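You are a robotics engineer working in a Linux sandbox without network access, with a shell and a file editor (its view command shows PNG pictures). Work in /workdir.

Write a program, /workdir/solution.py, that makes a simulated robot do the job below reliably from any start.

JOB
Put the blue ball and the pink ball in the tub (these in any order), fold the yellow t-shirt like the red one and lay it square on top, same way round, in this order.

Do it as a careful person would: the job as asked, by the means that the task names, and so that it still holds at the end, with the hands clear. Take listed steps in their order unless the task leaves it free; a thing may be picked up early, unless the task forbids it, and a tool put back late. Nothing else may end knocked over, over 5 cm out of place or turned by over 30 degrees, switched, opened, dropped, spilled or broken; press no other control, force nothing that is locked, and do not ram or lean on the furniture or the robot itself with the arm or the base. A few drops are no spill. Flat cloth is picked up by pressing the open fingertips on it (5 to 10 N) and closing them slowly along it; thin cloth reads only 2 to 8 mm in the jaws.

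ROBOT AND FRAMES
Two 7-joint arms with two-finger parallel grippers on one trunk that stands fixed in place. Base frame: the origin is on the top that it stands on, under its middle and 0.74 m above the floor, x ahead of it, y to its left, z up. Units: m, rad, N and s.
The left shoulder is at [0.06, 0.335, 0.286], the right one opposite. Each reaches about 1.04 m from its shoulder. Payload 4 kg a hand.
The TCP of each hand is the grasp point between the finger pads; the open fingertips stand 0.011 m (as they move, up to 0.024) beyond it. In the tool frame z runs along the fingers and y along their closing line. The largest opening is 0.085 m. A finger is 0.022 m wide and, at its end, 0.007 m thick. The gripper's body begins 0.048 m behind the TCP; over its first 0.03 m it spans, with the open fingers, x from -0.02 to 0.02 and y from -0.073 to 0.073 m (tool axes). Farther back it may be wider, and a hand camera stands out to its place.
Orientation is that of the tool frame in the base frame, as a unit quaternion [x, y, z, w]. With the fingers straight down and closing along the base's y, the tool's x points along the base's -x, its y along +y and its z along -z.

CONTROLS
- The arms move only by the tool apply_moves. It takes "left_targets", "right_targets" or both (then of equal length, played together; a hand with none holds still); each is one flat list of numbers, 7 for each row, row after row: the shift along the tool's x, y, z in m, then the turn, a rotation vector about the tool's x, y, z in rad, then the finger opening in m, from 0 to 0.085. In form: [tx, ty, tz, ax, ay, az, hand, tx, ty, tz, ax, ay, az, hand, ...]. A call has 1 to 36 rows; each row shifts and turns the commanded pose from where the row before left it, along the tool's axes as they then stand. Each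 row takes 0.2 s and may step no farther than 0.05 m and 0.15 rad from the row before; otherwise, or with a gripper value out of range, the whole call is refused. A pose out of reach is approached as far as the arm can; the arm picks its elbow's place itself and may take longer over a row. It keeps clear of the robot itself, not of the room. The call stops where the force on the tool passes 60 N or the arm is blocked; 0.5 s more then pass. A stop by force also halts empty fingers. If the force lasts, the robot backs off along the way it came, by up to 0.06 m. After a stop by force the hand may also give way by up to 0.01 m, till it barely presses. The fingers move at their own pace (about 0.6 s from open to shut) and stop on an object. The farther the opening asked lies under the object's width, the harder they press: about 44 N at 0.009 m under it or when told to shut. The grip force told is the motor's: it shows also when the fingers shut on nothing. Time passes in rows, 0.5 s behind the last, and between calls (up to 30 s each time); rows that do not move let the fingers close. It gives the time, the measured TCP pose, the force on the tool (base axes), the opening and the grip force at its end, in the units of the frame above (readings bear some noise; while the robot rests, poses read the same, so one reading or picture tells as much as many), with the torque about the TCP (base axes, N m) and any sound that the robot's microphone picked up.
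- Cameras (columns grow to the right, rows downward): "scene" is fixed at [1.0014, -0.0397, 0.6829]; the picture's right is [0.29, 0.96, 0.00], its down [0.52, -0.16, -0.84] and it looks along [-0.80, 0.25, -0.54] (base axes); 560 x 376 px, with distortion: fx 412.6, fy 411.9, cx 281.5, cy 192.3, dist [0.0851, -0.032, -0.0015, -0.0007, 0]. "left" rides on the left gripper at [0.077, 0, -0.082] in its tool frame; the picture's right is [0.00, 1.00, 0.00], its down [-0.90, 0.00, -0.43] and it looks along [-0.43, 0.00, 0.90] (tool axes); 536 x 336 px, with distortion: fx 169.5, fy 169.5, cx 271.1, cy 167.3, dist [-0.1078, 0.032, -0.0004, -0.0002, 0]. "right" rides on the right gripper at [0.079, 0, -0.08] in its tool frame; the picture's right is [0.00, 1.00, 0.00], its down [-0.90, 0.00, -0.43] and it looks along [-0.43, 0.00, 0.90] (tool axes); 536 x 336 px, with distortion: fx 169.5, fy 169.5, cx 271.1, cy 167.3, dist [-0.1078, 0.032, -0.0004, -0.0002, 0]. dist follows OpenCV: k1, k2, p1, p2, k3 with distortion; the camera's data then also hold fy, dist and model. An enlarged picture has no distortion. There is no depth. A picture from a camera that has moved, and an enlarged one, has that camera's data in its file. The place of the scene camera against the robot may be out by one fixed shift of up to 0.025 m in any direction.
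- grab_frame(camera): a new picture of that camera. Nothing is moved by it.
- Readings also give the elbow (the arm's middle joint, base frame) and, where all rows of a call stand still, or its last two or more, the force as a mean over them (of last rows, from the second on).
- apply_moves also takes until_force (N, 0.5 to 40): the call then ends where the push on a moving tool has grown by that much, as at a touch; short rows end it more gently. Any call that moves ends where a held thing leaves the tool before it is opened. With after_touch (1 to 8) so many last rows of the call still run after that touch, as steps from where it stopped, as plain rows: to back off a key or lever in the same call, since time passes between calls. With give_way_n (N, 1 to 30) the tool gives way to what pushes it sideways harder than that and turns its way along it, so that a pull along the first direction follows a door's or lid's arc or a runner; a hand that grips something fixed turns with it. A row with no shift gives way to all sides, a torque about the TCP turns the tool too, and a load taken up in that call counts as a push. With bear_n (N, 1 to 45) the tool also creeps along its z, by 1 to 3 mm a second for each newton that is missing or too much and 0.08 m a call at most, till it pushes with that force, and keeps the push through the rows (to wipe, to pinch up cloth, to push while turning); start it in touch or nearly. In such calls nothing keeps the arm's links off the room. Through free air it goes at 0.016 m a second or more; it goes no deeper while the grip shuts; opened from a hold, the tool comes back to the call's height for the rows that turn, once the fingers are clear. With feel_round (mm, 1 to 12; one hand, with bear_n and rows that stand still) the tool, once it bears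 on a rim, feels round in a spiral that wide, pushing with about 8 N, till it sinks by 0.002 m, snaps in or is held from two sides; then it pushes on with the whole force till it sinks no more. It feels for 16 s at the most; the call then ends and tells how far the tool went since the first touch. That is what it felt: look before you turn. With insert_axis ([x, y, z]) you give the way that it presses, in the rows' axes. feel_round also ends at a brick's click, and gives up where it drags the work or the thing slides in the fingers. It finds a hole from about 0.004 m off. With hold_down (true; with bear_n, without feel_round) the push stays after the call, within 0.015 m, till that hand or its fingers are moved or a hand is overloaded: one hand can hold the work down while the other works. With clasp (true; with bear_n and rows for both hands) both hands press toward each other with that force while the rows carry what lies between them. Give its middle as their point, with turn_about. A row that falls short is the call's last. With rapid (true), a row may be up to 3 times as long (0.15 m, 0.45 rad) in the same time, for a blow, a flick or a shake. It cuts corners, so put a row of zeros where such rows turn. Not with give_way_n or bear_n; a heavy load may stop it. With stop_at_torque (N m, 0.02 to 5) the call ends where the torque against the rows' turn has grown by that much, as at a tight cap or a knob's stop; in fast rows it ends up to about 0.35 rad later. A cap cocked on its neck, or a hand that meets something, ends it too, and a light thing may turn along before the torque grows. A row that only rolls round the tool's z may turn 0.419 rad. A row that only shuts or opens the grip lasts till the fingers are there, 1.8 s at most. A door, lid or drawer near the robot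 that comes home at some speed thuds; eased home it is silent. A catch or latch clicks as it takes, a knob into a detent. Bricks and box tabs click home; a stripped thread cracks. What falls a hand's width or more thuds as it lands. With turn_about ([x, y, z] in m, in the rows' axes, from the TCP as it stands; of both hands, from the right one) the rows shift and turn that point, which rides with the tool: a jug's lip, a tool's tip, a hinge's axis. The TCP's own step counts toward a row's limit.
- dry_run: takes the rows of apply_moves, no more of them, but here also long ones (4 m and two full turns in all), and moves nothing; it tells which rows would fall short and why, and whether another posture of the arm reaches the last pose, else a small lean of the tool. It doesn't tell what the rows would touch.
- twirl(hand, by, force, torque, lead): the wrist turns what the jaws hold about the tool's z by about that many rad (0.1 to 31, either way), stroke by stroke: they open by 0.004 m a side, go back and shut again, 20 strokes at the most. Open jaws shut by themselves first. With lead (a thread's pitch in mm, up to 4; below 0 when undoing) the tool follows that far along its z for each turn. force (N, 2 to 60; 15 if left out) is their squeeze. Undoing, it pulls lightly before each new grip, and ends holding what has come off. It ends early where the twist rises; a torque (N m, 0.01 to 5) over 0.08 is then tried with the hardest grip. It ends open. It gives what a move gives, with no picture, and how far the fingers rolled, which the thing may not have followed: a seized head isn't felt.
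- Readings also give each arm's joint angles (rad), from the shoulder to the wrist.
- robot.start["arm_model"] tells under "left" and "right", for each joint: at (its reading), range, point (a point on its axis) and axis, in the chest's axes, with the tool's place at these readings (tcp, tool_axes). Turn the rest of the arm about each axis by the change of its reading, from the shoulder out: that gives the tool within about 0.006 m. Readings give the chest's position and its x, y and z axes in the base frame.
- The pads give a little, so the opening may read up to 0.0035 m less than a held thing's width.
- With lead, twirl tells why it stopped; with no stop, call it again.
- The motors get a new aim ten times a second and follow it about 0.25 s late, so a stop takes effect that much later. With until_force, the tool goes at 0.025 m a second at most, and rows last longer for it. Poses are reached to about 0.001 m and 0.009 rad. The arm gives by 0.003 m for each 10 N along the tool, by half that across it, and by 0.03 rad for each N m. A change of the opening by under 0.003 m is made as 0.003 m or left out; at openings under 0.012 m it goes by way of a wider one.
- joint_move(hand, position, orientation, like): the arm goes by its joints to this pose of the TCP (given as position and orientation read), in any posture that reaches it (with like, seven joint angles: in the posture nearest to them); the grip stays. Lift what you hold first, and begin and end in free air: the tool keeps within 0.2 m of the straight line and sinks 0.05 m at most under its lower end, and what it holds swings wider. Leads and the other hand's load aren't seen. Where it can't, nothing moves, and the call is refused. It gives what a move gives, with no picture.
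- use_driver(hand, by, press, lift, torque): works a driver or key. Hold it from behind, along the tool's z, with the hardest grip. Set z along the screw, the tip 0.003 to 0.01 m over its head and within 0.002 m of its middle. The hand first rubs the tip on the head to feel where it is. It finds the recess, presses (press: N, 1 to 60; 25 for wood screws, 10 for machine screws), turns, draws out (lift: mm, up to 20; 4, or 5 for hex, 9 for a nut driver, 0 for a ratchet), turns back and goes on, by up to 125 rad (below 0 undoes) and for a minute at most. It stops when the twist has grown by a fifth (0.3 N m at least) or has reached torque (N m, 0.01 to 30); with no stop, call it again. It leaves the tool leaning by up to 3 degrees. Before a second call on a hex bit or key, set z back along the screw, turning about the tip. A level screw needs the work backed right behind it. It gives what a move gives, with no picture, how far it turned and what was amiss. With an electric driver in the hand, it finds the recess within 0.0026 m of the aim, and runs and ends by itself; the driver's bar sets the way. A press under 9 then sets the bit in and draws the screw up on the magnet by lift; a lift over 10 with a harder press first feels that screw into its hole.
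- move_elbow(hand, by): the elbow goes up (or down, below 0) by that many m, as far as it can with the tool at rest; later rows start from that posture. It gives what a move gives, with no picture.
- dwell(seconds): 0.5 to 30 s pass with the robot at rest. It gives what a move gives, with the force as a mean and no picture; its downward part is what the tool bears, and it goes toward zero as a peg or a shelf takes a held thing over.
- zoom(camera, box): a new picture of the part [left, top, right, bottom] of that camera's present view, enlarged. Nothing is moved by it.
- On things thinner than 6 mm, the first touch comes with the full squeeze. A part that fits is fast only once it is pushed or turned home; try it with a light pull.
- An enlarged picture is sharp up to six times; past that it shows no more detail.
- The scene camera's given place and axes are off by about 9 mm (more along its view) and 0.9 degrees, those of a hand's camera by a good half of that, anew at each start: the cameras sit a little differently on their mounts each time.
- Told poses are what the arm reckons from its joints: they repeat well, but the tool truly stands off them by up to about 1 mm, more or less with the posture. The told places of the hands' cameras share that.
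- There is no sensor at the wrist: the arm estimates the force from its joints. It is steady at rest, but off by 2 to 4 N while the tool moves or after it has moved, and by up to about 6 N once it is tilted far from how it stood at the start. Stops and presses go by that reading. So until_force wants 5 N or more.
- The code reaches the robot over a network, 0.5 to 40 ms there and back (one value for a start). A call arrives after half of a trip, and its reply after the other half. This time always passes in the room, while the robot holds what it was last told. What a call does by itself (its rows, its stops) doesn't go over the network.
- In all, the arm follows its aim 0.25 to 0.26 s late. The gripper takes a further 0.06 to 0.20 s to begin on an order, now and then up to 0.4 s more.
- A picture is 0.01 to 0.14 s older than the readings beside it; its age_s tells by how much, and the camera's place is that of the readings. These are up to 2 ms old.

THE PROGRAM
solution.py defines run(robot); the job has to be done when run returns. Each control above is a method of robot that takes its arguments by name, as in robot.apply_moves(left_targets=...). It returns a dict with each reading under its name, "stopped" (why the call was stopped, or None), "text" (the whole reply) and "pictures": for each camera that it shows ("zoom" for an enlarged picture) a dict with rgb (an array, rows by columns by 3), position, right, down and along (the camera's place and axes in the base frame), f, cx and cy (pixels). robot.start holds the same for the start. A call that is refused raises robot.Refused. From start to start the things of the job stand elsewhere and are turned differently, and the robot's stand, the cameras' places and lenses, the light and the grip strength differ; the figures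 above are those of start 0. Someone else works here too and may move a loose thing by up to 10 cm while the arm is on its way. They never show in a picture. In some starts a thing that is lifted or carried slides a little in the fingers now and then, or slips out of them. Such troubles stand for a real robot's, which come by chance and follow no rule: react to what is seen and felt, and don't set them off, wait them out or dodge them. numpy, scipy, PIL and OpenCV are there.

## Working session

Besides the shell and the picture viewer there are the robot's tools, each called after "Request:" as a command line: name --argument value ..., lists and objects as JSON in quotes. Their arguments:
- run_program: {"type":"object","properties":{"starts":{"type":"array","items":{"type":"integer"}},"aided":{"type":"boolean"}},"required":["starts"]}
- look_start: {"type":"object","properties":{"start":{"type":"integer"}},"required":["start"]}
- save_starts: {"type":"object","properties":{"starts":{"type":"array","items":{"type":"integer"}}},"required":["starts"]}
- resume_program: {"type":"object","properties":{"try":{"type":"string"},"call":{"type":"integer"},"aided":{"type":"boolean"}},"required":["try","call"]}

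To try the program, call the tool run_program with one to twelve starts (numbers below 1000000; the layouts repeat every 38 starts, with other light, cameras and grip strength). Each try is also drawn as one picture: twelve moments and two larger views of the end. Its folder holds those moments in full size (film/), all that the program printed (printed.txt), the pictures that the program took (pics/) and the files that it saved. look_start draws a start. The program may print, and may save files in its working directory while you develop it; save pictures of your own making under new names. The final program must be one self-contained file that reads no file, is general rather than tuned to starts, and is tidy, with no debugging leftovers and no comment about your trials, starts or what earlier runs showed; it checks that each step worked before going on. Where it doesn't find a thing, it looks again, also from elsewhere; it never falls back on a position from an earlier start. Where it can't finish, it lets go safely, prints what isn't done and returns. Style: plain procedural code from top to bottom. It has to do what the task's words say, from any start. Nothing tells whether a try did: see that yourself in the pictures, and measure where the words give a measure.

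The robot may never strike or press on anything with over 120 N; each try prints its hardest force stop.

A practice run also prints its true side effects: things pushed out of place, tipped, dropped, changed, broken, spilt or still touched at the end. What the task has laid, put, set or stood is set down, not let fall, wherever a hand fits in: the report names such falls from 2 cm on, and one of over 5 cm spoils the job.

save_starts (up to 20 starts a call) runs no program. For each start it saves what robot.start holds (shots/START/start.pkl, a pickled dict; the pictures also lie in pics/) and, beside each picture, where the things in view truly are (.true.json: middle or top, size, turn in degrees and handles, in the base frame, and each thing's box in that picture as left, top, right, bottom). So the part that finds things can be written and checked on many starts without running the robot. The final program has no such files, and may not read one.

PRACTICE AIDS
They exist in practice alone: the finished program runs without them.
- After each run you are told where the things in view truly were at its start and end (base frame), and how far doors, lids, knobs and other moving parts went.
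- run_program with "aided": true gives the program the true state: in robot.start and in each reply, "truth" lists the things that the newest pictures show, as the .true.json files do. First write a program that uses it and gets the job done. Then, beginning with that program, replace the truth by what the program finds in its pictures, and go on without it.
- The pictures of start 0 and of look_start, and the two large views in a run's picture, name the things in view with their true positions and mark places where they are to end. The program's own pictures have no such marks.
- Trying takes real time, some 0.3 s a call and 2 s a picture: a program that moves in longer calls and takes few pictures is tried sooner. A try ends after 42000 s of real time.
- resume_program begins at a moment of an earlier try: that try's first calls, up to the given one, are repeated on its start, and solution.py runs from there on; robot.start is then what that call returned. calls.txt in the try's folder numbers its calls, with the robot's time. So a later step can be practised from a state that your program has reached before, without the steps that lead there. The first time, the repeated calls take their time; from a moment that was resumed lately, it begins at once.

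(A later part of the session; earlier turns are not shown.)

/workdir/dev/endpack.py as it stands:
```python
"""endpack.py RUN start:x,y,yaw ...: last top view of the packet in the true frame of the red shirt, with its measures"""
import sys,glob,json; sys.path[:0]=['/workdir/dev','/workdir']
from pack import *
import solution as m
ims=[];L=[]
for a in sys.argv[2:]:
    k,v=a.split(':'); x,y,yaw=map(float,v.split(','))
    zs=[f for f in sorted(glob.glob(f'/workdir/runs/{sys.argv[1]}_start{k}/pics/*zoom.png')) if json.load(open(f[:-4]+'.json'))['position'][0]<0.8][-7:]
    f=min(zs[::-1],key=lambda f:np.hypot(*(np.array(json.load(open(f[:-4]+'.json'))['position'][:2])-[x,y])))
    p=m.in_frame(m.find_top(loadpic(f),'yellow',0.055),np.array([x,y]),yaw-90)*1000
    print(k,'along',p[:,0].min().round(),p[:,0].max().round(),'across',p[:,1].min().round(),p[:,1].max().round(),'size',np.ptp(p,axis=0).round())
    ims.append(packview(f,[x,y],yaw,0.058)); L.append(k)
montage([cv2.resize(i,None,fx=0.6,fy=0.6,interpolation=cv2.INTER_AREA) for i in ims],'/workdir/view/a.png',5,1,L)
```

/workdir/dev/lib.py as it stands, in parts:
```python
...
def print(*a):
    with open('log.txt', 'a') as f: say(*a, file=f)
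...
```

```bash
cd /workdir && sed -n 900,1242p solution.py
```

```text
        span = np.interp(size(S['left'][:3] - S['right'][:3]), [0.22, 0.3, 0.39], [0.25, 0.315, 0.43])
        front, here = min(S['edge'] - 0.02, 0.43), (S['left'][:2] + S['right'][:2]) / 2
        way = [([front, 0], 0.44, 90)] * 2 + [([front - 0.02, 0], 0.33, 90), ([front - 0.14, 0], 0.22, 90), ([max(front - 0.29, 0.15), 0], 0.05, 90)]
        done = carry([(here, 0.16, pair_heading())] + way, span, step=0.04)
    let_go(['left'] if done else HANDS)


def unroll(shirt, box):
    """Shake out a shirt that is folded or rolled lengthwise by one of its long sides, so that a sleeve drops out."""
    way, choices = nearest(box[2], 90, 180), []
    u, v = in_frame(shirt['outline'], box, way).T
    for side in (1, -1) if box[0] > 0.235 else (-1,):
        places = [on_table(shirt['outline'][(side * v - (abs(u - at) > 0.02)).argmax()] - side * 0.013 * unit(way + 90)) for at in (0.14, -0.14)]
        choices.append({hand: (place, nearest(way, outward(hand, place), 180)) for hand, place in zip(HANDS, places)})
    let_go()
    shake_out(min(choices, key=lambda spots: max(pinch_poses(spots)[1], 15)))


def lay_from_hem(hem):
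    """Hang the shirt from the corners of its hem and draw it flat along the table, collar to the right and the same side up."""
    across, up = (hem[0] - hem[1]) / size(hem[0] - hem[1]), heading(hem[0] - hem[1]) + 90
    places = [on_table(corner - side * 0.02 * across + 0.02 * unit(up)) for corner, side in zip(hem, (1, -1))]
    let_go()
    spots, turn = share_out(places, up)
    if pinch(spots):
        start, x = pair_heading(), np.interp(S['edge'], [0.33, 0.4], [0.235, 0.28])
        hang = np.array([np.interp(S['edge'], [0.33, 0.41], [0.22, 0.29]), -0.2])
        span, here = np.clip(0.272, *size(places[0] - places[1]) + np.array([0, 0.03])), np.mean(places, 0)
        way = [(here + 0.06 * unit(up), 0.14, start), ((here + hang) / 2 + 0.04 * unit(up), 0.36, (2 * start + turn) / 3)] + [(hang, 0.46, turn)] * 4
        if carry(way, span):
            carry([(hang + [0, 0.03], 0.4, turn), ([(hang[0] + x) / 2, 0.02], 0.16, turn), ([x, 0.13], 0.05, turn), ([x, 0.19], 0.02, turn)], span, step=0.035)
    let_go()


def extents(along, across, stations):
    """Where a patch begins and ends along one direction, at stations across it."""
    return np.transpose([[cut.min(initial=0), cut.max(initial=0)] for cut in (along[abs(across - at) < 0.004] for at in stations)])


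def collar_tips(patch):
    """The two tips of the collar of a patch that is given along and across the shirt."""
    hull = cv2.convexHull(patch.astype(np.float32))[:, 0]
    across = patch[patch[:, 0] < patch[:, 0].min() + 0.035, 1].mean()
    return max(np.stack([hull, np.roll(hull, 1, 0)], 1), key=lambda ends: min(across - ends[0, 1], ends[1, 1] - across))


def gauge(shirt, first=-0.11, far_side=0.0):
    """Measure a shirt that lies front up, collar to the right. Its print marks the middle, and its sides the way to the hem."""
    if shirt is None or area(shirt['print']) < 0.003:
        return None
    way = 90
    for _ in range(3):
        g = {'frame': (shirt['print'].mean(0), way), 'across': np.linspace(-0.09, 0.09, 13)}
        u, v = in_frame(shirt['patch'], *g['frame']).T
        g['top'], g['hem'] = extents(u, v, g['across'])
        g['neck'] = collar_tips(np.c_[u, v])[:, 1].mean()
        g['along'] = np.linspace(first, np.median(g['hem']) - 0.03, 12)
        g['far'], g['near'] = extents(v, u, g['along'])
        side = g['near'] + far_side * (g['far'] - g['near'])
        way += np.clip(np.degrees(np.median((side[6:] - side[:6]) / (g['along'][6] - g['along'][0] + 1e-9))), -15, 15)
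    return g


def lies_flat(shirt, slack):
    """Whether the shirt lies open and front up, with its collar to the right. Its far side may hang over the table's edge."""
    g = gauge(shirt, 0.0)
    if g is None or abs(g['frame'][1] - 90) > 15 or g['frame'][0][0] > S['edge'] - 0.025:
        return False
    on_top = g['frame'][0][0] - g['across'] < S['edge'] - 0.025
    overhang = from_frame(np.c_[g['along'], g['far']], *g['frame'])[:, 0] > S['edge'] - 0.012
    flaws = [0.168 - g['hem'][on_top].min(), 0.145 + g['top'][on_top].max(), 0.18 + np.median(g['top'][on_top]),
             0.14 - g['near'].min(), 0.152 - np.median(g['near']), 0.138 + g['far'][~overhang].max(initial=-1)]
    return max(flaws) < slack


def spread_shirt():
    """Work the shirt flat, front up. Held by a sleeve, its farthest corner is one of the hem. Hung between these two, the other sleeve hangs
    lowest. Hung between both sleeves, it shows its hem. If it then comes to lie face down, all that is done again from the other sleeve."""
    last, lays = None, 0
    while S['reply']['time'] < PATIENCE:
        shirt = see_shirt()
        if shirt is None:
            if holds_cloth('right'):
                trail()
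            let_go()
            shirt = find(find_shirt, middle())
        if shirt is None or last == 'lay' and lies_flat(shirt, 0.008 * (lays - 1)):
            return shirt
        outline, box, held = shirt['outline'], box_round(shirt['patch']), holds_cloth('right')
        hem = find_hem(shirt, 0.25 if last == 'second shake' else 0.16)
        rolled = last == 'shake' and area(shirt['patch']) < 0.9 * open_area() if held else last != 'lay' and box[3] > max(0.35, 1.6 * box[4])
        if hem is not None and (last != 'lay' or lays < 3 and area(shirt['print']) > 0.001):
            last, lays = 'lay', lays + 1 if last == 'lay' else 1
            lay_from_hem(hem)
        elif rolled and abs(unit(box[2])[1]) > 0.7:
            last = 'unroll'
            unroll(shirt, box)
        elif held and last == 'draw':
            last = 'shake'
            shake_out({'left': corner_spot(shirt, 'left', -100 * size(outline - S['right'][:2]))})
        elif held and last == 'shake' and outline[(outline @ [1, 0.05]).argmax(), 1] > -0.01:
            last = 'second shake'
            shake_out({'left': corner_spot(shirt, 'left', -100 * outline @ [1, 0.05])})
        else:
            draw_out(shirt, -100 * outline @ SLEEVE_SIDE.get(last, [0, 0]))
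            last = 'draw'
    let_go()
    return None


# ---------------------------------------------------------------- folding
# The ways of the hands are lists of (distance, height).

SHOULDER_WIDTH, HEM_WIDTH = 0.182, 0.168
TUCK = [(0.03, 0.06), (0.09, 0.125), (0.15, 0.14), (0.15, 0.14), (0.07, 0.052), (0.015, 0.022), (0.005, 0.012)]
PAGE = [(-0.29, 0.06), (-0.22, 0.08), (-0.14, 0.09), (-0.075, 0.125), (-0.03, 0.168), (0.005, 0.187), (0.05, 0.155), (0.073, 0.11), (0.084, 0.062)]


def release(way):
    """Open both hands a little and stroke the pinched cloth flat as they leave."""
    return move(**{hand: [pose(grip=0.025), pose(), pose(S[hand][:2] + 0.035 * way, S[hand][2] + 0.002), pose(z=S[hand][2] + 0.09)] for hand in HANDS},
                step=[1, 1, 0.02, 0.045])


def tuck(g, at_hem, at_shoulder, side):
    """Lift one side along its fold line, and set it down so that the flap and the sleeve trail in underneath. The near side also draws the shirt off the table's edge."""
    way = g['frame'][1]
    places = {'left': from_frame([np.interp(at_hem, g['across'], g['hem']) - 0.02, at_hem], *g['frame']),
              'right': from_frame([np.interp(at_shoulder, g['across'], g['top']) + 0.03, at_shoulder], *g['frame'])}
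    if not pinch({hand: (place, nearest(way, outward(hand, place), 180)) for hand, place in places.items()}):
        return False
    inward, ways = unit(way - 90 * side), {}
    for hand, apart, room in zip(HANDS, (0.004, -0.004), (0.195, 0.222)):
        draw = max(places[hand][0] + room - S['edge'], 0) * (side > 0)
        steps = TUCK - np.outer([0, 0, 0, 0, 0, 0.4, 1], [draw, 0])
        ways[hand] = [pose(places[hand] + apart * unit(way) + a * inward, z) for a, z in steps]
    return move(**ways, step=0.03, rows=[1, 1, 1, 2, 1, 1, 1]) and all(holds_cloth(hand) for hand in HANDS) and release(-inward)


def fold_sides():
    """Tuck both sides under, evenly about the collar. Gives the measures of the strip."""
    line = SHOULDER_WIDTH / 2 - 0.005
    g = gauge(see_shirt(), 0.0)
    if g is None:
        return None
    neck = np.interp(g['neck'], [-0.015, 0.015, 0.03, 0.04], [-0.015, 0.015, 0.015, -0.01])
    if not tuck(g, np.median(g['near'][-3:]) - 0.167 + HEM_WIDTH / 2, neck + line, 1):
        return None
    g = gauge(see_shirt())
    if g is None or not tuck(g, np.median(g['near'][-4:]) - HEM_WIDTH + 0.012, np.clip(g['neck'], -0.025, 0.025) - line, -1):
        return None
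    return gauge(see_shirt(), far_side=0.5)


def pinch_strip(g, at, near_hand, inset, yaws, width):
    """Pinch the strip near both its sides. Gives the place between the hands and their span."""
    far, near = (np.interp(at, g['along'], g[side]) for side in ('far', 'near'))
    places = {hand: from_frame([at, near - inset if hand == near_hand else far + inset], *g['frame']) for hand in HANDS}
    if not pinch({hand: (places[hand], g['frame'][1] - 90 + yaw) for hand, yaw in zip(HANDS, yaws)}, width, 0.002):
        return None, None
    return (places['left'] + places['right']) / 2, size(S['left'][:2] - S['right'][:2]) + 0.004


def make_room(g, slack):
    """Draw the strip away by its shoulders, to make room for the pile at its hem."""
    end = np.minimum(station() - [0, 0.54], S['edge'] - 0.088)
    for _ in range(3):
        here, span = pinch_strip(g, np.interp([-0.06, 0.06], g['across'], g['top']).mean() + 0.027, 'left', 0.02, (55, -15), 0.03)
        if here is not None and carry([(here - [0, 0.03], 0.04, 180), (end + [0, 0.03], 0.04, 180), (end, 0.014, 180)], span, step=0.03):
            release(unit(-90))
        let_go()
        g = gauge(see_shirt(), far_side=0.5)
        if not is_strip(g, slack):
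            break
        if g['frame'][0][1] < end[1] + 0.19:
            return True
    return False


def fold_onto_pile(g, pile):
    """Draw the middle of the strip over the pile. The pile stops the hem, so the lower half turns over like a page, and the upper half follows."""
    here, span = pinch_strip(g, 0.03, 'right', 0.014, (0, 180), 0.036)
    if here is None:
        return False
    along, first = unit(pile[2]), max(in_frame(here, pile, pile[2])[0] + 0.01, -0.33)
    return carry([(pile[:2] + a * along, z, pile[2] - 90) for a, z in [(first, 0.02)] + PAGE], span, step=0.03) and release(along)


def is_strip(g, slack):
    """Whether both sides are tucked under, straight and evenly about the collar."""
    if g is None:
        return False
    width, centre = g['near'] - g['far'], (g['near'] + g['far']) / 2
    flaws = [0.157 - np.median(width[:6]), 0.14 - np.sort(width)[1], width.max() - 0.184, abs(centre).max() - 0.022, abs(g['neck'] - centre[0]) - 0.016,
             0.19 - g['hem'][3:-3].min(), g['top'][3:-3].max() + 0.15]
    return max(flaws) < slack


def gauge_packet(pile):
    """Measure the folded shirt along and across the pile: its sides, its fold, the tips of its collar, its shoulders and what it leaves uncovered."""
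    seen = chart(view(pile, 0.26), 0.052)
    found = outlines(seen['yellow'] | seen['blue'], 0.005)
    yellow = outlines(seen['yellow'] & filled(found[0])) if found else []
    if not yellow:
        return None
    hull = filled(cv2.convexHull(np.concatenate(yellow)))
    uncovered = area(MAP[(seen['red'] | seen['blue']) & ~hull & (size(MAP - pile[:2]) < 0.2)])
    patch, hull = (in_frame(MAP[mask], pile, pile[2]) for mask in (filled(found[0]), hull))
    tips = collar_tips(patch)
    frame = tips.mean(0), heading(tips[1] - tips[0]) - 90
    sides = extents(*in_frame(patch, *frame).T[::-1], [0.026])[:, 0]
    p = {'tips': tips, 'shoulders': from_frame(np.c_[[0.024, 0.024], np.clip(sides + [0.02, -0.02], [-0.085, 0.05], [-0.05, 0.085])], *frame),
         'fold': extents(*hull.T, np.linspace(-0.06, 0.05, 5))[1], 'uncovered': uncovered}
    p['far'], p['near'] = extents(*patch.T[::-1], np.linspace(-0.07, 0.09, 9))
    return p


def packet_shift(p):
    """How far the shoulders should go to lie over the lower half and the pile."""
    upper, middle = p['shoulders'][:, 1].mean(), (p['far'] + p['near']) / 2
    lower = 2 * middle[1:3].mean() - 0.7 * upper - 0.3 * middle[-2:].mean()
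    goal = 0.7 * lower + 0.3 * (upper - p['tips'][:, 1].mean())
    return np.array([-np.clip((p['fold'].mean() + p['tips'][:, 0].mean()) / 1.6, 0, 0.025), np.clip(goal, -0.013, 0.013) - upper])


def is_neat(p):
    if p is None:
        return False
    edges = np.r_[abs(p['far'][1:] + 0.089), abs(p['near'][1:] - 0.089), abs(p['fold'] - 0.11), abs(p['tips'][:, 0] + 0.114)]
    ragged = max(np.median(p['far']) - p['far'].min(), p['near'].max() - np.median(p['near']))
    length = p['fold'].mean() - p['tips'][:, 0].mean()
    return edges.max() < 0.023 and ragged < 0.013 and abs(p['tips'][:, 1].mean()) < 0.022 and 0.205 < length < 0.25 and p['uncovered'] < 0.0025


def pinch_shoulders(p, pile):
    far, near = from_frame(np.maximum(p['shoulders'], [-0.088, -1]), pile, pile[2])
    done = pinch({'left': (far, pile[2] - 90), 'right': (near, pile[2] + 90)}, 0.028, 0, PILE_HEIGHT)
    return ((far + near) / 2, size(far - near) + 0.003) if done else (None, None)


def square_up(p, pile):
    """Lift the upper half by its shoulders and lay it down straight."""
    here, span = pinch_shoulders(p, pile)
    if here is None:
        return False
    (along, across), start = packet_shift(p), pair_heading()
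    turn = start - np.degrees(across / 0.19)
    way = [([0.005, 0], 0.09, start), ([0.003, across], 0.09, turn), ([along + 0.002, across], 0.054, turn)]
    return carry([(from_frame(shift, here, pile[2]), z, turn) for shift, z, turn in way], span, step=0.015) and release(-0.7 * unit(pile[2]))


def clear_pile(pile):
    """Draw the shirt off the pile, and slide the pile out of the way of another go."""
    for _ in range(4):
        yellow = MAP[chart(view(pile, 0.26), PILE_HEIGHT + 0.01)['yellow']]
        yellow = yellow[(abs(in_frame(yellow, pile, pile[2])) < [0.09, 0.06]).all(1)]
        if area(yellow) < 0.0005:
            break
        place = yellow[size(yellow - from_frame([-0.06, 0], pile, pile[2])).argmin()]
        if pinch({'right': (place, 0)}, 0.04, 0, PILE_HEIGHT):
            move(right=[pose(z=0.2), pose(middle(), 0.3), pose([middle()[0] - 0.02, -0.27], 0.1)], step=0.035)
        let_go()
    pile = see_pile(pile)
    if pile is not None and pile[5] == PILE_HEIGHT:
        slide_pile([pile[:3], [pile[0], 0.26, pile[2]], [lane(), min(S['home'][1], 0.6), S['home'][2]]])


# ---------------------------------------------------------------- the job

def lay_on_pile(slack):
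    """Fold the strip on to the pile at its station and square it up. Tells whether it lies neatly."""
    pile = S['pile']
    for _ in range(3):
        g = gauge(see_shirt(), far_side=0.5)
        if not is_strip(g, slack) or fold_onto_pile(g, pile):
            break
        let_go()
    p = gauge_packet(pile)
    for _ in range(2):
        if p is None or abs(p['tips'][:, 0] + 0.114).max() > 0.045 or size(packet_shift(p)) < (0.018 if is_neat(p) else 0.004):
            break
        square_up(p, pile)
        let_go()
        p = gauge_packet(pile)
    return is_neat(p)


def fold_shirt():
    """Spread the shirt, tuck its sides under and fold it on to the pile. What turns out badly is done again."""
    slack = 0
    while (shirt := spread_shirt()) is not None:
        for hand in HANDS:
            if hand not in S['offset']:
                calibrate(hand, shirt['print'].mean(0))
        g = fold_sides()
        if is_strip(g, slack) and make_room(g, slack + 0.006):
            if not bring_pile():
                return False
            if lay_on_pile(slack + 0.012):
                return True
            if S['reply']['time'] > PATIENCE - 300:
                break
            clear_pile(S['pile'])
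        let_go()
        slack = min(slack + 0.001, 0.005)
    return False


def do_job(undone):
    """The steps in their order. What is still to be done stands in the set undone."""
    tubs = [tub for tub in map(find_tub, S['robot'].start['pictures'].values()) if tub is not None]
    table_ahead = not tubs or tubs[0][1] > 0
    if not table_ahead:
        S.update(wall=-np.inf, sweep=np.outer([0.75, 0.9, 0.55], tubs[0][:2]))
    if not put_balls_in_tub():
        return
    undone.discard(BALLS)
    if table_ahead:
        S['edge'] = find_edge(S['wide']) or find(lambda _: find_edge(S['wide']), SWEEP[1])
    if S['edge'] is not None and fold_shirt():
        undone.discard(SHIRT)
    if 'home' in S:
        undone.add(PLACES)
        if put_pile_back():
            undone.discard(PLACES)
        if S['pile'] is None or S['pile'][5] != PACKET_HEIGHT:
            undone.add(SHIRT)
        if not put_balls_in_tub():
            undone.add(BALLS)


def run(robot):
    begin(robot)
    undone = {BALLS, SHIRT}
    try:
        do_job(undone)
    except robot.Refused as refusal:
        print('A call was refused:', refusal)
    if S['edge'] is not None:
        let_go()
    move(**{hand: raised(hand, 0.25) for hand in HANDS})
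    for what in sorted(undone):
        print('Not done:', what)
```

```bash
cd /workdir && cp solution.py sol_v2.py && python -c "
import numpy as np
r=np.random.default_rng()
l=r.choice(38,12,replace=False); s=l+38*r.integers(6,200,12)
print(list(map(int,s)), list(map(int,l)))"
```

```text
[1592, 4240, 2224, 6606, 6930, 3076, 1645, 570, 2156, 1500, 5976, 274] [34, 22, 20, 32, 14, 36, 11, 0, 28, 18, 10, 8]
```

Request:
run_program --starts '[1592,4240,2224,6606,6930,3076,1645,570,2156,1500,5976,274]'

```text
start 1592: the program ran to its end; ended at 458 s after 205 calls; force stops 0; side effects: none; picture: runs/061_start1592/film.png
truly, at the start (base frame, m): blue ball middle [0.32, 0.351, 0.024], turned -142.0 degrees; tub top [0.351, 0.727, 0.004], turned 65.0 degrees; pink ball middle [0.428, 0.543, 0.024], turned 148.0 degrees; yellow t-shirt middle [0.258, -0.116, 0.029], its own corners (two of the hem, then the upper outer ends) [[0.332, -0.129, 0.002], [0.311, -0.106, 0.001], [0.196, -0.114, 0.001], [0.364, -0.105, 0.002]], the middle of its top edge [0.303, -0.169, 0.036], 23% lying open
truly, at the end (base frame, m): blue ball middle [0.359, 0.764, 0.029], turned -118.0 degrees; tub top [0.35, 0.725, 0.004], turned 65.0 degrees; pink ball middle [0.352, 0.713, 0.029], turned -180.0 degrees; yellow t-shirt middle [0.107, 0.582, 0.061], its own corners (two of the hem, then the upper outer ends) [[0.017, 0.549, 0.046], [0.022, 0.583, 0.053], [0.067, 0.587, 0.06], [0.097, 0.573, 0.06]], the middle of its top edge [-0.007, 0.575, 0.043], 26% lying open; folded red t-shirt middle [0.102, 0.565, 0.031], turned 94.0 degrees; folded green t-shirt middle [0.091, 0.561, 0.01], turned 91.0 degrees

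start 4240: the program ran to its end; ended at 568 s after 239 calls; force stops 0; side effects: none; picture: runs/061_start4240/film.png
truly, at the start (base frame, m): blue ball middle [0.325, 0.277, 0.024], turned 87.0 degrees; tub top [0.316, 0.609, 0.004], turned 116.0 degrees; pink ball middle [0.282, 0.424, 0.024], turned 157.0 degrees; yellow t-shirt middle [0.253, -0.193, 0.029], its own corners (two of the hem, then the upper outer ends) [[0.323, -0.165, 0.002], [0.293, -0.157, 0.001], [0.2, -0.225, 0.001], [0.337, -0.127, 0.002]], the middle of its top edge [0.32, -0.214, 0.036], 23% lying open; tub middle [0.316, 0.609, 0.015], turned 116.0 degrees; folded red t-shirt middle [0.085, 0.548, 0.031], turned 117.0 degrees
truly, at the end (base frame, m): blue ball middle [0.344, 0.578, 0.028], turned 30.0 degrees; tub top [0.321, 0.607, 0.004], turned 117.0 degrees; pink ball middle [0.309, 0.612, 0.029], turned 71.0 degrees; yellow t-shirt middle [0.089, 0.548, 0.055], its own corners (two of the hem, then the upper outer ends) [[0.012, 0.504, 0.056], [0.002, 0.577, 0.054], [0.06, 0.487, 0.056], [0.057, 0.55, 0.05]], the middle of its top edge [-0.015, 0.523, 0.043], 27% lying open; folded red t-shirt middle [0.082, 0.542, 0.031], turned 103.0 degrees; folded green t-shirt middle [0.071, 0.532, 0.01], turned 100.0 degrees; tub middle [0.321, 0.607, 0.015], turned 117.0 degrees

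start 2224: the program ran to its end; ended at 412 s after 177 calls; force stops 0; side effects: none; picture: runs/061_start2224/film.png
truly, at the start (base frame, m): blue ball middle [0.34, 0.251, 0.024], turned 116.0 degrees; tub top [0.325, 0.623, 0.004], turned 96.0 degrees; pink ball middle [0.32, 0.365, 0.024], turned -49.0 degrees; yellow t-shirt middle [0.286, -0.15, 0.029], its own corners (two of the hem, then the upper outer ends) [[0.36, -0.131, 0.002], [0.331, -0.119, 0.001], [0.23, -0.175, 0.001], [0.378, -0.095, 0.002]], the middle of its top edge [0.35, -0.179, 0.036], 23% lying open; tub middle [0.325, 0.623, 0.015], turned 96.0 degrees
truly, at the end (base frame, m): blue ball middle [0.336, 0.588, 0.028], turned 121.0 degrees; tub top [0.331, 0.624, 0.004], turned 96.0 degrees; pink ball middle [0.336, 0.658, 0.029], turned 15.0 degrees; yellow t-shirt middle [0.072, 0.554, 0.055], its own corners (two of the hem, then the upper outer ends) [[-0.02, 0.504, 0.045], [-0.021, 0.544, 0.053], [0.039, 0.574, 0.051], [0.046, 0.556, 0.067]], the middle of its top edge [-0.042, 0.554, 0.043], 27% lying open; folded red t-shirt middle [0.067, 0.555, 0.031], turned 95.0 degrees; folded green t-shirt middle [0.057, 0.548, 0.01], turned 93.0 degrees; tub middle [0.331, 0.624, 0.015], turned 96.0 degrees

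start 6606: the program ran to its end; ended at 462 s after 196 calls; force stops 0; side effects: none; picture: runs/061_start6606/film.png
truly, at the start (base frame, m): blue ball middle [0.34, 0.423, 0.024], turned 72.0 degrees; tub top [0.373, 0.56, 0.004], turned 77.0 degrees; pink ball middle [0.252, 0.327, 0.024], turned 33.0 degrees; yellow t-shirt middle [0.245, -0.1, 0.029], its own corners (two of the hem, then the upper outer ends) [[0.318, -0.122, 0.002], [0.299, -0.097, 0.001], [0.184, -0.091, 0.001], [0.353, -0.102, 0.002]], the middle of its top edge [0.284, -0.158, 0.036], 22% lying open; tub middle [0.373, 0.56, 0.015], turned 77.0 degrees; folded red t-shirt middle [0.151, 0.563, 0.031], turned 110.0 degrees; folded green t-shirt middle [0.143, 0.554, 0.01], turned 108.0 degrees
truly, at the end (base frame, m): blue ball middle [0.365, 0.58, 0.029], turned 122.0 degrees; tub top [0.37, 0.561, 0.004], turned 76.0 degrees; pink ball middle [0.356, 0.526, 0.028], turned -117.0 degrees; yellow t-shirt middle [0.161, 0.578, 0.053], its own corners (two of the hem, then the upper outer ends) [[0.059, 0.538, 0.049], [0.07, 0.625, 0.048], [0.141, 0.642, 0.051], [0.129, 0.574, 0.046]], the middle of its top edge [0.05, 0.553, 0.047], 29% lying open; folded red t-shirt middle [0.145, 0.556, 0.031], turned 97.0 degrees; folded green t-shirt middle [0.134, 0.548, 0.01], turned 95.0 degrees; tub middle [0.37, 0.561, 0.015], turned 76.0 degrees

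start 6930: the program ran to its end; ended at 753 s after 303 calls; force stops 0; side effects: none; picture: runs/061_start6930/film.png
truly, at the start (base frame, m): blue ball middle [0.334, 0.379, 0.024], turned 15.0 degrees; tub top [0.317, 0.704, 0.004], turned 126.0 degrees; pink ball middle [0.317, 0.491, 0.024], turned 77.0 degrees; yellow t-shirt middle [0.305, -0.08, 0.029], its own corners (two of the hem, then the upper outer ends) [[0.378, -0.059, 0.002], [0.348, -0.048, 0.001], [0.249, -0.106, 0.001], [0.396, -0.023, 0.002]], the middle of its top edge [0.37, -0.107, 0.036], 23% lying open; tub middle [0.317, 0.704, 0.015], turned 126.0 degrees; folded red t-shirt middle [0.086, 0.592, 0.031], turned 106.0 degrees; folded green t-shirt middle [0.076, 0.58, 0.01], turned 104.0 degrees
truly, at the end (base frame, m): blue ball middle [0.32, 0.719, 0.028], turned -129.0 degrees; tub top [0.32, 0.702, 0.004], turned 125.0 degrees; pink ball middle [0.35, 0.677, 0.031], turned 12.0 degrees; yellow t-shirt middle [0.09, 0.596, 0.055], its own corners (two of the hem, then the upper outer ends) [[-0.007, 0.571, 0.048], [0.018, 0.615, 0.056], [0.052, 0.548, 0.052], [0.057, 0.61, 0.054]], the middle of its top edge [-0.019, 0.574, 0.044], 27% lying open; folded red t-shirt middle [0.077, 0.595, 0.031], turned 93.0 degrees; folded green t-shirt middle [0.066, 0.579, 0.01], turned 95.0 degrees; tub middle [0.32, 0.702, 0.015], turned 125.0 degrees

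start 3076: the program ran to its end; ended at 988 s after 393 calls; force stops 0; side effects: none; picture: runs/061_start3076/film.png
truly, at the start (base frame, m): blue ball middle [0.353, 0.343, 0.024], turned 165.0 degrees; tub top [0.406, 0.586, 0.004], turned 84.0 degrees; pink ball middle [0.41, 0.447, 0.024], turned -108.0 degrees; yellow t-shirt middle [0.278, -0.216, 0.029], its own corners (two of the hem, then the upper outer ends) [[0.343, -0.178, 0.002], [0.312, -0.174, 0.001], [0.23, -0.256, 0.001], [0.351, -0.138, 0.002]], the middle of its top edge [0.347, -0.227, 0.036], 23% lying open; tub middle [0.406, 0.586, 0.015], turned 84.0 degrees; folded red t-shirt middle [0.181, 0.587, 0.031], turned 112.0 degrees; folded green t-shirt middle [0.173, 0.579, 0.01], turned 109.0 degrees
truly, at the end (base frame, m): blue ball middle [0.394, 0.55, 0.028], turned 124.0 degrees; tub top [0.398, 0.584, 0.004], turned 82.0 degrees; pink ball middle [0.412, 0.616, 0.029], turned -71.0 degrees; yellow t-shirt middle [0.192, 0.588, 0.053], its own corners (two of the hem, then the upper outer ends) [[0.108, 0.573, 0.053], [0.121, 0.624, 0.052], [0.143, 0.627, 0.056], [0.157, 0.6, 0.057]], the middle of its top edge [0.073, 0.557, 0.043], 30% lying open; folded red t-shirt middle [0.177, 0.575, 0.031], turned 98.0 degrees; folded green t-shirt middle [0.165, 0.567, 0.01], turned 94.0 degrees; tub middle [0.398, 0.584, 0.015], turned 82.0 degrees

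start 1645: the program ran to its end; ended at 882 s after 339 calls; force stops 0; side effects: none; picture: runs/061_start1645/film.png
truly, at the start (base frame, m): blue ball middle [0.404, 0.588, 0.024], turned 148.0 degrees; tub top [0.346, 0.729, 0.004], turned 76.0 degrees; pink ball middle [0.256, 0.378, 0.024], turned -97.0 degrees; yellow t-shirt middle [0.206, 0.005, 0.029], its own corners (two of the hem, then the upper outer ends) [[0.281, 0.015, 0.002], [0.254, 0.03, 0.001], [0.147, -0.013, 0.001], [0.304, 0.049, 0.002]], the middle of its top edge [0.266, -0.032, 0.036], 23% lying open; tub middle [0.346, 0.729, 0.015], turned 76.0 degrees
truly, at the end (base frame, m): blue ball middle [0.347, 0.717, 0.029], turned -120.0 degrees; tub top [0.345, 0.729, 0.004], turned 76.0 degrees; pink ball middle [0.344, 0.769, 0.029], turned -39.0 degrees; yellow t-shirt middle [0.127, 0.679, 0.055], its own corners (two of the hem, then the upper outer ends) [[0.039, 0.657, 0.047], [0.051, 0.695, 0.051], [0.081, 0.69, 0.048], [0.085, 0.698, 0.058]], the middle of its top edge [0.016, 0.652, 0.043], 28% lying open; folded red t-shirt middle [0.115, 0.671, 0.031], turned 96.0 degrees; folded green t-shirt middle [0.102, 0.651, 0.01], turned 98.0 degrees

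start 570: the program ran to its end; ended at 433 s after 187 calls; force stops 0; side effects: none; picture: runs/061_start570/film.png
truly, at the start (base frame, m): blue ball middle [0.358, 0.517, 0.024], turned 163.0 degrees; tub top [0.361, 0.664, 0.004], turned 86.0 degrees; pink ball middle [0.341, 0.338, 0.024], turned 61.0 degrees; yellow t-shirt middle [0.253, -0.112, 0.029], its own corners (two of the hem, then the upper outer ends) [[0.327, -0.099, 0.002], [0.299, -0.085, 0.001], [0.194, -0.132, 0.001], [0.349, -0.065, 0.002]], the middle of its top edge [0.314, -0.146, 0.036], 23% lying open; tub middle [0.361, 0.664, 0.015], turned 86.0 degrees; folded red t-shirt middle [0.133, 0.515, 0.031], turned 104.0 degrees; folded green t-shirt middle [0.123, 0.502, 0.01], turned 101.0 degrees
truly, at the end (base frame, m): blue ball middle [0.351, 0.653, 0.029], turned -137.0 degrees; tub top [0.362, 0.663, 0.004], turned 85.0 degrees; pink ball middle [0.355, 0.702, 0.031], turned 121.0 degrees; yellow t-shirt middle [0.127, 0.536, 0.055], its own corners (two of the hem, then the upper outer ends) [[0.038, 0.498, 0.056], [0.028, 0.539, 0.048], [0.107, 0.526, 0.048], [0.09, 0.537, 0.062]], the middle of its top edge [0.019, 0.532, 0.044], 27% lying open; folded red t-shirt middle [0.126, 0.532, 0.031], turned 95.0 degrees; folded green t-shirt middle [0.114, 0.525, 0.01], turned 93.0 degrees; tub middle [0.362, 0.663, 0.015], turned 85.0 degrees

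start 2156: the program ran to its end; ended at 603 s after 250 calls; force stops 0; side effects: none; picture: runs/061_start2156/film.png
truly, at the start (base frame, m): blue ball middle [0.283, 0.358, 0.024], turned -95.0 degrees; tub top [0.372, 0.572, 0.004], turned 118.0 degrees; pink ball middle [0.323, 0.287, 0.024], turned -5.0 degrees; yellow t-shirt middle [0.214, -0.135, 0.029], its own corners (two of the hem, then the upper outer ends) [[0.283, -0.105, 0.002], [0.252, -0.097, 0.001], [0.161, -0.169, 0.001], [0.296, -0.066, 0.002]], the middle of its top edge [0.281, -0.154, 0.036], 23% lying open; tub middle [0.372, 0.572, 0.015], turned 118.0 degrees; folded red t-shirt middle [0.151, 0.557, 0.031], turned 113.0 degrees; folded green t-shirt middle [0.143, 0.55, 0.01], turned 110.0 degrees
truly, at the end (base frame, m): blue ball middle [0.371, 0.583, 0.029], turned -161.0 degrees; tub top [0.379, 0.57, 0.004], turned 119.0 degrees; pink ball middle [0.393, 0.534, 0.028], turned 85.0 degrees; yellow t-shirt middle [0.142, 0.559, 0.054], its own corners (two of the hem, then the upper outer ends) [[0.084, 0.499, 0.043], [0.073, 0.543, 0.048], [0.092, 0.566, 0.058], [0.092, 0.574, 0.06]], the middle of its top edge [0.021, 0.535, 0.027], 30% lying open; folded red t-shirt middle [0.146, 0.551, 0.031], turned 101.0 degrees; folded green t-shirt middle [0.135, 0.541, 0.01], turned 98.0 degrees; tub middle [0.379, 0.57, 0.015], turned 119.0 degrees

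start 1500: the program ran to its end; ended at 493 s after 203 calls; force stops 0; side effects: none; picture: runs/061_start1500/film.png
truly, at the start (base frame, m): blue ball middle [0.335, 0.287, 0.024], turned 129.0 degrees; tub top [0.38, 0.706, 0.004], turned 94.0 degrees; pink ball middle [0.405, 0.439, 0.024], turned 1.0 degrees; yellow t-shirt middle [0.3, -0.023, 0.029], its own corners (two of the hem, then the upper outer ends) [[0.374, -0.037, 0.002], [0.353, -0.014, 0.001], [0.238, -0.02, 0.001], [0.406, -0.013, 0.002]], the middle of its top edge [0.345, -0.076, 0.036], 23% lying open; tub middle [0.38, 0.706, 0.015], turned 94.0 degrees; folded red t-shirt middle [0.155, 0.568, 0.031], turned 96.0 degrees; folded green t-shirt middle [0.143, 0.559, 0.01], turned 94.0 degrees
truly, at the end (base frame, m): blue ball middle [0.373, 0.714, 0.029], turned 173.0 degrees; tub top [0.381, 0.706, 0.004], turned 95.0 degrees; pink ball middle [0.383, 0.666, 0.028], turned 82.0 degrees; yellow t-shirt middle [0.164, 0.571, 0.054], its own corners (two of the hem, then the upper outer ends) [[0.095, 0.552, 0.053], [0.095, 0.614, 0.053], [0.145, 0.619, 0.063], [0.121, 0.567, 0.055]], the middle of its top edge [0.047, 0.548, 0.043], 29% lying open; folded red t-shirt middle [0.15, 0.562, 0.031], turned 94.0 degrees; folded green t-shirt middle [0.138, 0.558, 0.01], turned 91.0 degrees

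start 5976: the program ran to its end; ended at 719 s after 293 calls; force stops 0; side effects: none; picture: runs/061_start5976/film.png
truly, at the start (base frame, m): blue ball middle [0.249, 0.528, 0.024], turned 107.0 degrees; tub top [0.23, 0.675, 0.004], turned 95.0 degrees; pink ball middle [0.253, 0.26, 0.024], turned -145.0 degrees; yellow t-shirt middle [0.119, -0.13, 0.029], its own corners (two of the hem, then the upper outer ends) [[0.19, -0.105, 0.002], [0.16, -0.095, 0.001], [0.065, -0.161, 0.001], [0.206, -0.067, 0.002]], the middle of its top edge [0.186, -0.153, 0.036], 23% lying open; tub middle [0.23, 0.675, 0.015], turned 95.0 degrees; folded red t-shirt middle [0.021, 0.564, 0.031], turned 124.0 degrees; folded green t-shirt middle [0.016, 0.559, 0.01], turned 122.0 degrees
truly, at the end (base frame, m): blue ball middle [0.232, 0.687, 0.028], turned -157.0 degrees; tub top [0.231, 0.677, 0.004], turned 95.0 degrees; pink ball middle [0.226, 0.637, 0.028], turned -134.0 degrees; yellow t-shirt middle [0.025, 0.554, 0.055], its own corners (two of the hem, then the upper outer ends) [[-0.038, 0.516, 0.045], [-0.06, 0.578, 0.047], [0.001, 0.501, 0.062], [-0.012, 0.555, 0.058]], the middle of its top edge [-0.079, 0.491, 0.043], 30% lying open; folded red t-shirt middle [0.021, 0.55, 0.031], turned 111.0 degrees; folded green t-shirt middle [0.013, 0.545, 0.01], turned 109.0 degrees; tub middle [0.231, 0.677, 0.015], turned 95.0 degrees

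start 274: the program ran to its end; ended at 750 s after 296 calls; force stops 0; side effects: none; picture: runs/061_start274/film.png
truly, at the start (base frame, m): blue ball middle [0.395, 0.614, 0.024], turned 82.0 degrees; tub top [0.332, 0.747, 0.004], turned 85.0 degrees; pink ball middle [0.411, 0.338, 0.024], turned -4.0 degrees; yellow t-shirt middle [0.295, -0.08, 0.029], its own corners (two of the hem, then the upper outer ends) [[0.36, -0.042, 0.002], [0.329, -0.038, 0.001], [0.247, -0.12, 0.001], [0.368, -0.002, 0.002]], the middle of its top edge [0.364, -0.091, 0.036], 22% lying open; tub middle [0.332, 0.747, 0.015], turned 85.0 degrees; folded red t-shirt middle [0.196, 0.532, 0.031], turned 83.0 degrees; folded green t-shirt middle [0.186, 0.536, 0.01], turned 80.0 degrees
truly, at the end (base frame, m): blue ball middle [0.322, 0.733, 0.029], turned 13.0 degrees; tub top [0.331, 0.747, 0.004], turned 86.0 degrees; pink ball middle [0.332, 0.787, 0.028], turned 77.0 degrees; yellow t-shirt middle [0.18, 0.538, 0.055], its own corners (two of the hem, then the upper outer ends) [[0.104, 0.504, 0.048], [0.11, 0.532, 0.051], [0.151, 0.555, 0.05], [0.141, 0.566, 0.067]], the middle of its top edge [0.065, 0.532, 0.026], 28% lying open; folded red t-shirt middle [0.188, 0.541, 0.031], turned 96.0 degrees; folded green t-shirt middle [0.178, 0.534, 0.01], turned 94.0 degrees
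```

```bash
cd /workdir; for d in runs/061_*; do echo $d: $(cat $d/printed.txt); done; python dev/endpack.py 061 1592:0.102,0.565,94 4240:0.082,0.542,103 2224:0.067,0.555,95 6606:0.145,0.556,97 6930:0.077,0.595,93 3076:0.177,0.575,98 1645:0.115,0.671,96 570:0.126,0.532,95 2156:0.146,0.551,101 1500:0.15,0.562,94 5976:0.021,0.55,111 274:0.188,0.541,96
```

```text
runs/061_start1500:
runs/061_start1592:
runs/061_start1645:
runs/061_start2156:
runs/061_start2224:
runs/061_start274:
runs/061_start3076:
runs/061_start4240:
runs/061_start570:
runs/061_start5976:
runs/061_start6606:
runs/061_start6930:
1592 along -109.0 112.0 across -81.0 94.0 size [222. 175.]
4240 along -114.0 106.0 across -99.0 94.0 size [220. 193.]
2224 along -119.0 104.0 across -100.0 99.0 size [223. 199.]
6606 along -109.0 122.0 across -86.0 110.0 size [231. 196.]
6930 along -102.0 119.0 across -97.0 88.0 size [221. 185.]
3076 along -116.0 112.0 across -84.0 108.0 size [228. 192.]
1645 along -117.0 112.0 across -97.0 94.0 size [228. 191.]
570 along -114.0 107.0 across -90.0 97.0 size [220. 188.]
2156 along -127.0 108.0 across -88.0 116.0 size [235. 204.]
1500 along -110.0 124.0 across -98.0 99.0 size [234. 197.]
5976 along -127.0 115.0 across -101.0 101.0 size [242. 202.]
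274 along -123.0 100.0 across -94.0 92.0 size [222. 186.]
```

View /workdir/view/a.png

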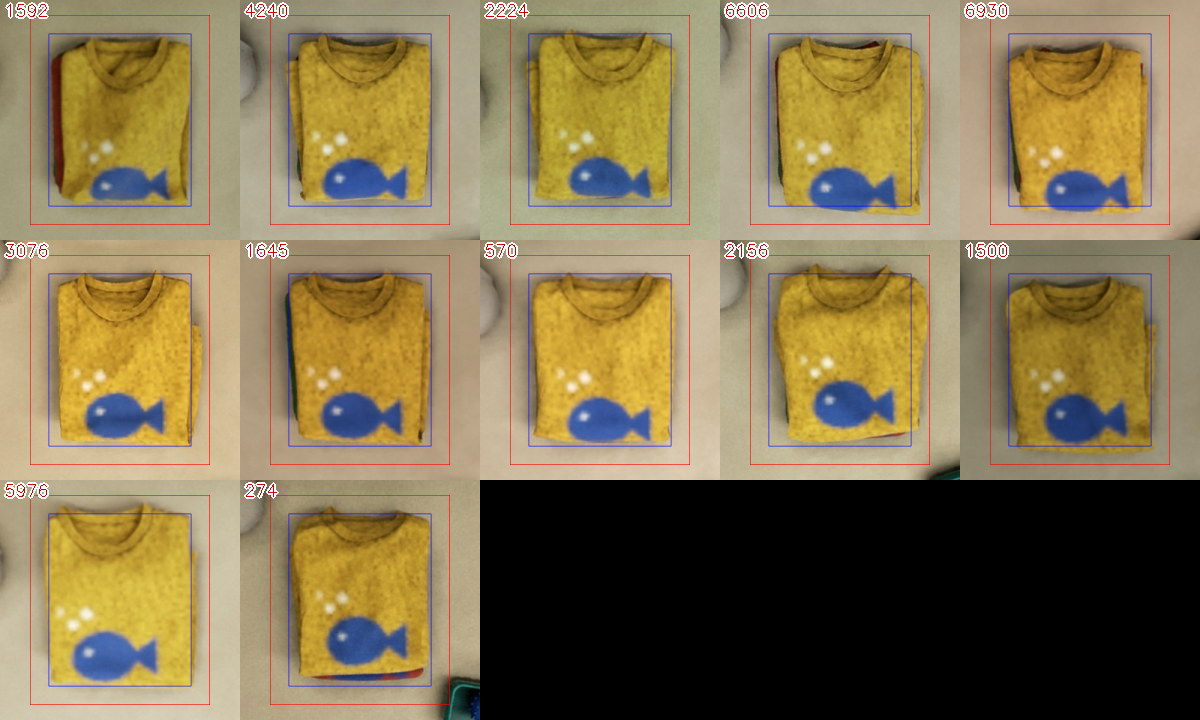

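View /workdir/runs/061_start274/film.png

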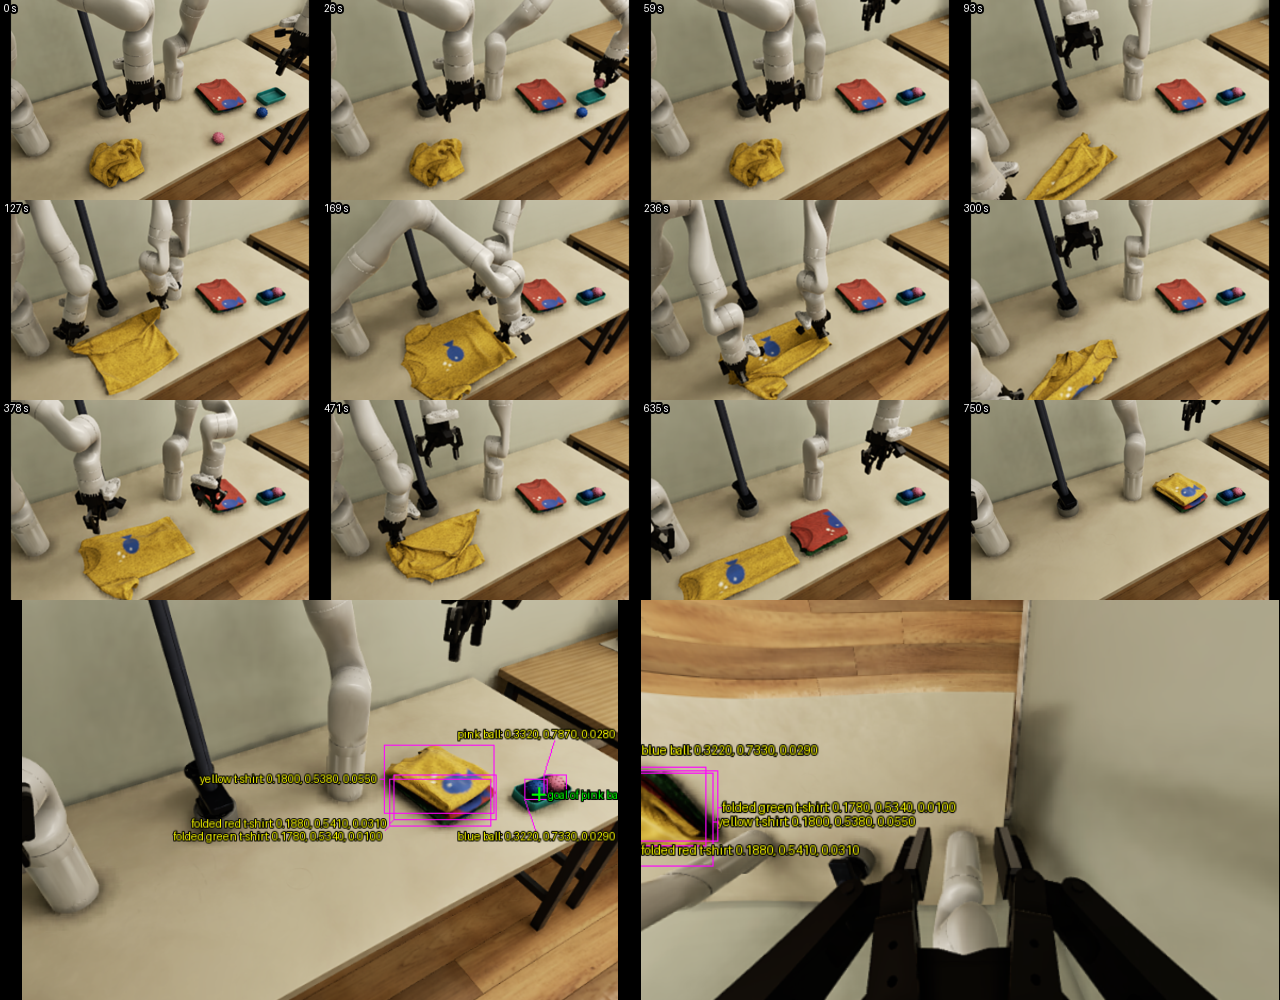

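```bash
cd /workdir && cat dev/looks.py; cat dev/gz.py; ls runs/061_start274 runs/061_start274/film; ls runs/061_start274/pics | grep zoom.png | wc -l;  ls runs/061_start2156/pics | grep zoom.png | wc -l;  ls runs/061_start1592/pics | grep zoom.png | wc -l; cat /tmp/dev.py; cat dev/mk.sh
```

```text
"""looks.py COLS RUN_start:lo-hi: top views of the shirt looks of any run"""
import sys,glob,os,json,cv2; sys.path[:0]=['/workdir/dev','/workdir']
from top import loadpic, topview
from montage import montage
ims=[];L=[]
for a in sys.argv[2:]:
    run,rng=a.split(':'); lo,hi=map(int,rng.split('-'))
    F=[f for f in sorted(glob.glob('/workdir/runs/%s/pics/*zoom.png'%run.replace('_','_start'))) if (p:=json.load(open(f[:-4]+'.json')))['right'][1]<-0.99 and abs(p['position'][1]-0.015)<0.028 and p['position'][2]<0.6]
    print(run,len(F))
    for f in F[lo:hi+1]:
        ims.append(cv2.resize(topview(loadpic(f),0,0.46,-0.36,0.3,0.002,0.006),None,fx=.6,fy=.6,interpolation=cv2.INTER_AREA)); L.append(run[4:]+'_'+os.path.basename(f)[:3])
montage(ims,'/workdir/view/a.png',int(sys.argv[1]),1,L)
"""gz.py EDGE RUN_start_pic ...: gauge replay with pictures"""
import sys,glob,cv2; sys.path[:0]=['/workdir/dev','/workdir']
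from top import loadpic, topview
from montage import montage
import solution as m, numpy as np
m.log=print; m.S['edge']=float(sys.argv[1]); ims=[]
for a in sys.argv[2:]:
    r,k,n=a.split('_'); pic=loadpic(f'/workdir/runs/{r}_start{k}/pics/{n}_zoom.png'); print(a,end=' ')
    g=m.gauge(m.find_shirt(pic)); im=topview(pic,0.04,0.38,-0.24,0.3,0.00125,0.006).copy()
    at=np.clip(g['neck'],-.025,.025)-0.086; p=m.from_frame([np.interp(at,g['across'],g['top'])+.03,at],*g['frame'])
    cv2.circle(im,(int((p[1]+.24)/.00125),int((p[0]-.04)/.00125)),4,(0,0,255),-1); ims.append(im)
montage(ims,'/workdir/view/a.png',3,1,sys.argv[2:])
runs/061_start274:
calls.txt
film
film.png
pics
printed.txt
solution.py

runs/061_start274/film:
00_0s.png
01_26s.png
02_59s.png
03_93s.png
04_127s.png
05_169s.png
06_236s.png
07_300s.png
08_378s.png
09_471s.png
10_635s.png
11_750s.png
48
41
31
PATIENCE = 1100
#!/bin/bash
cd /workdir/dev; cat core.py vision.py steps.py cloth.py main.py devlib.py - > /workdir/solution.py
```

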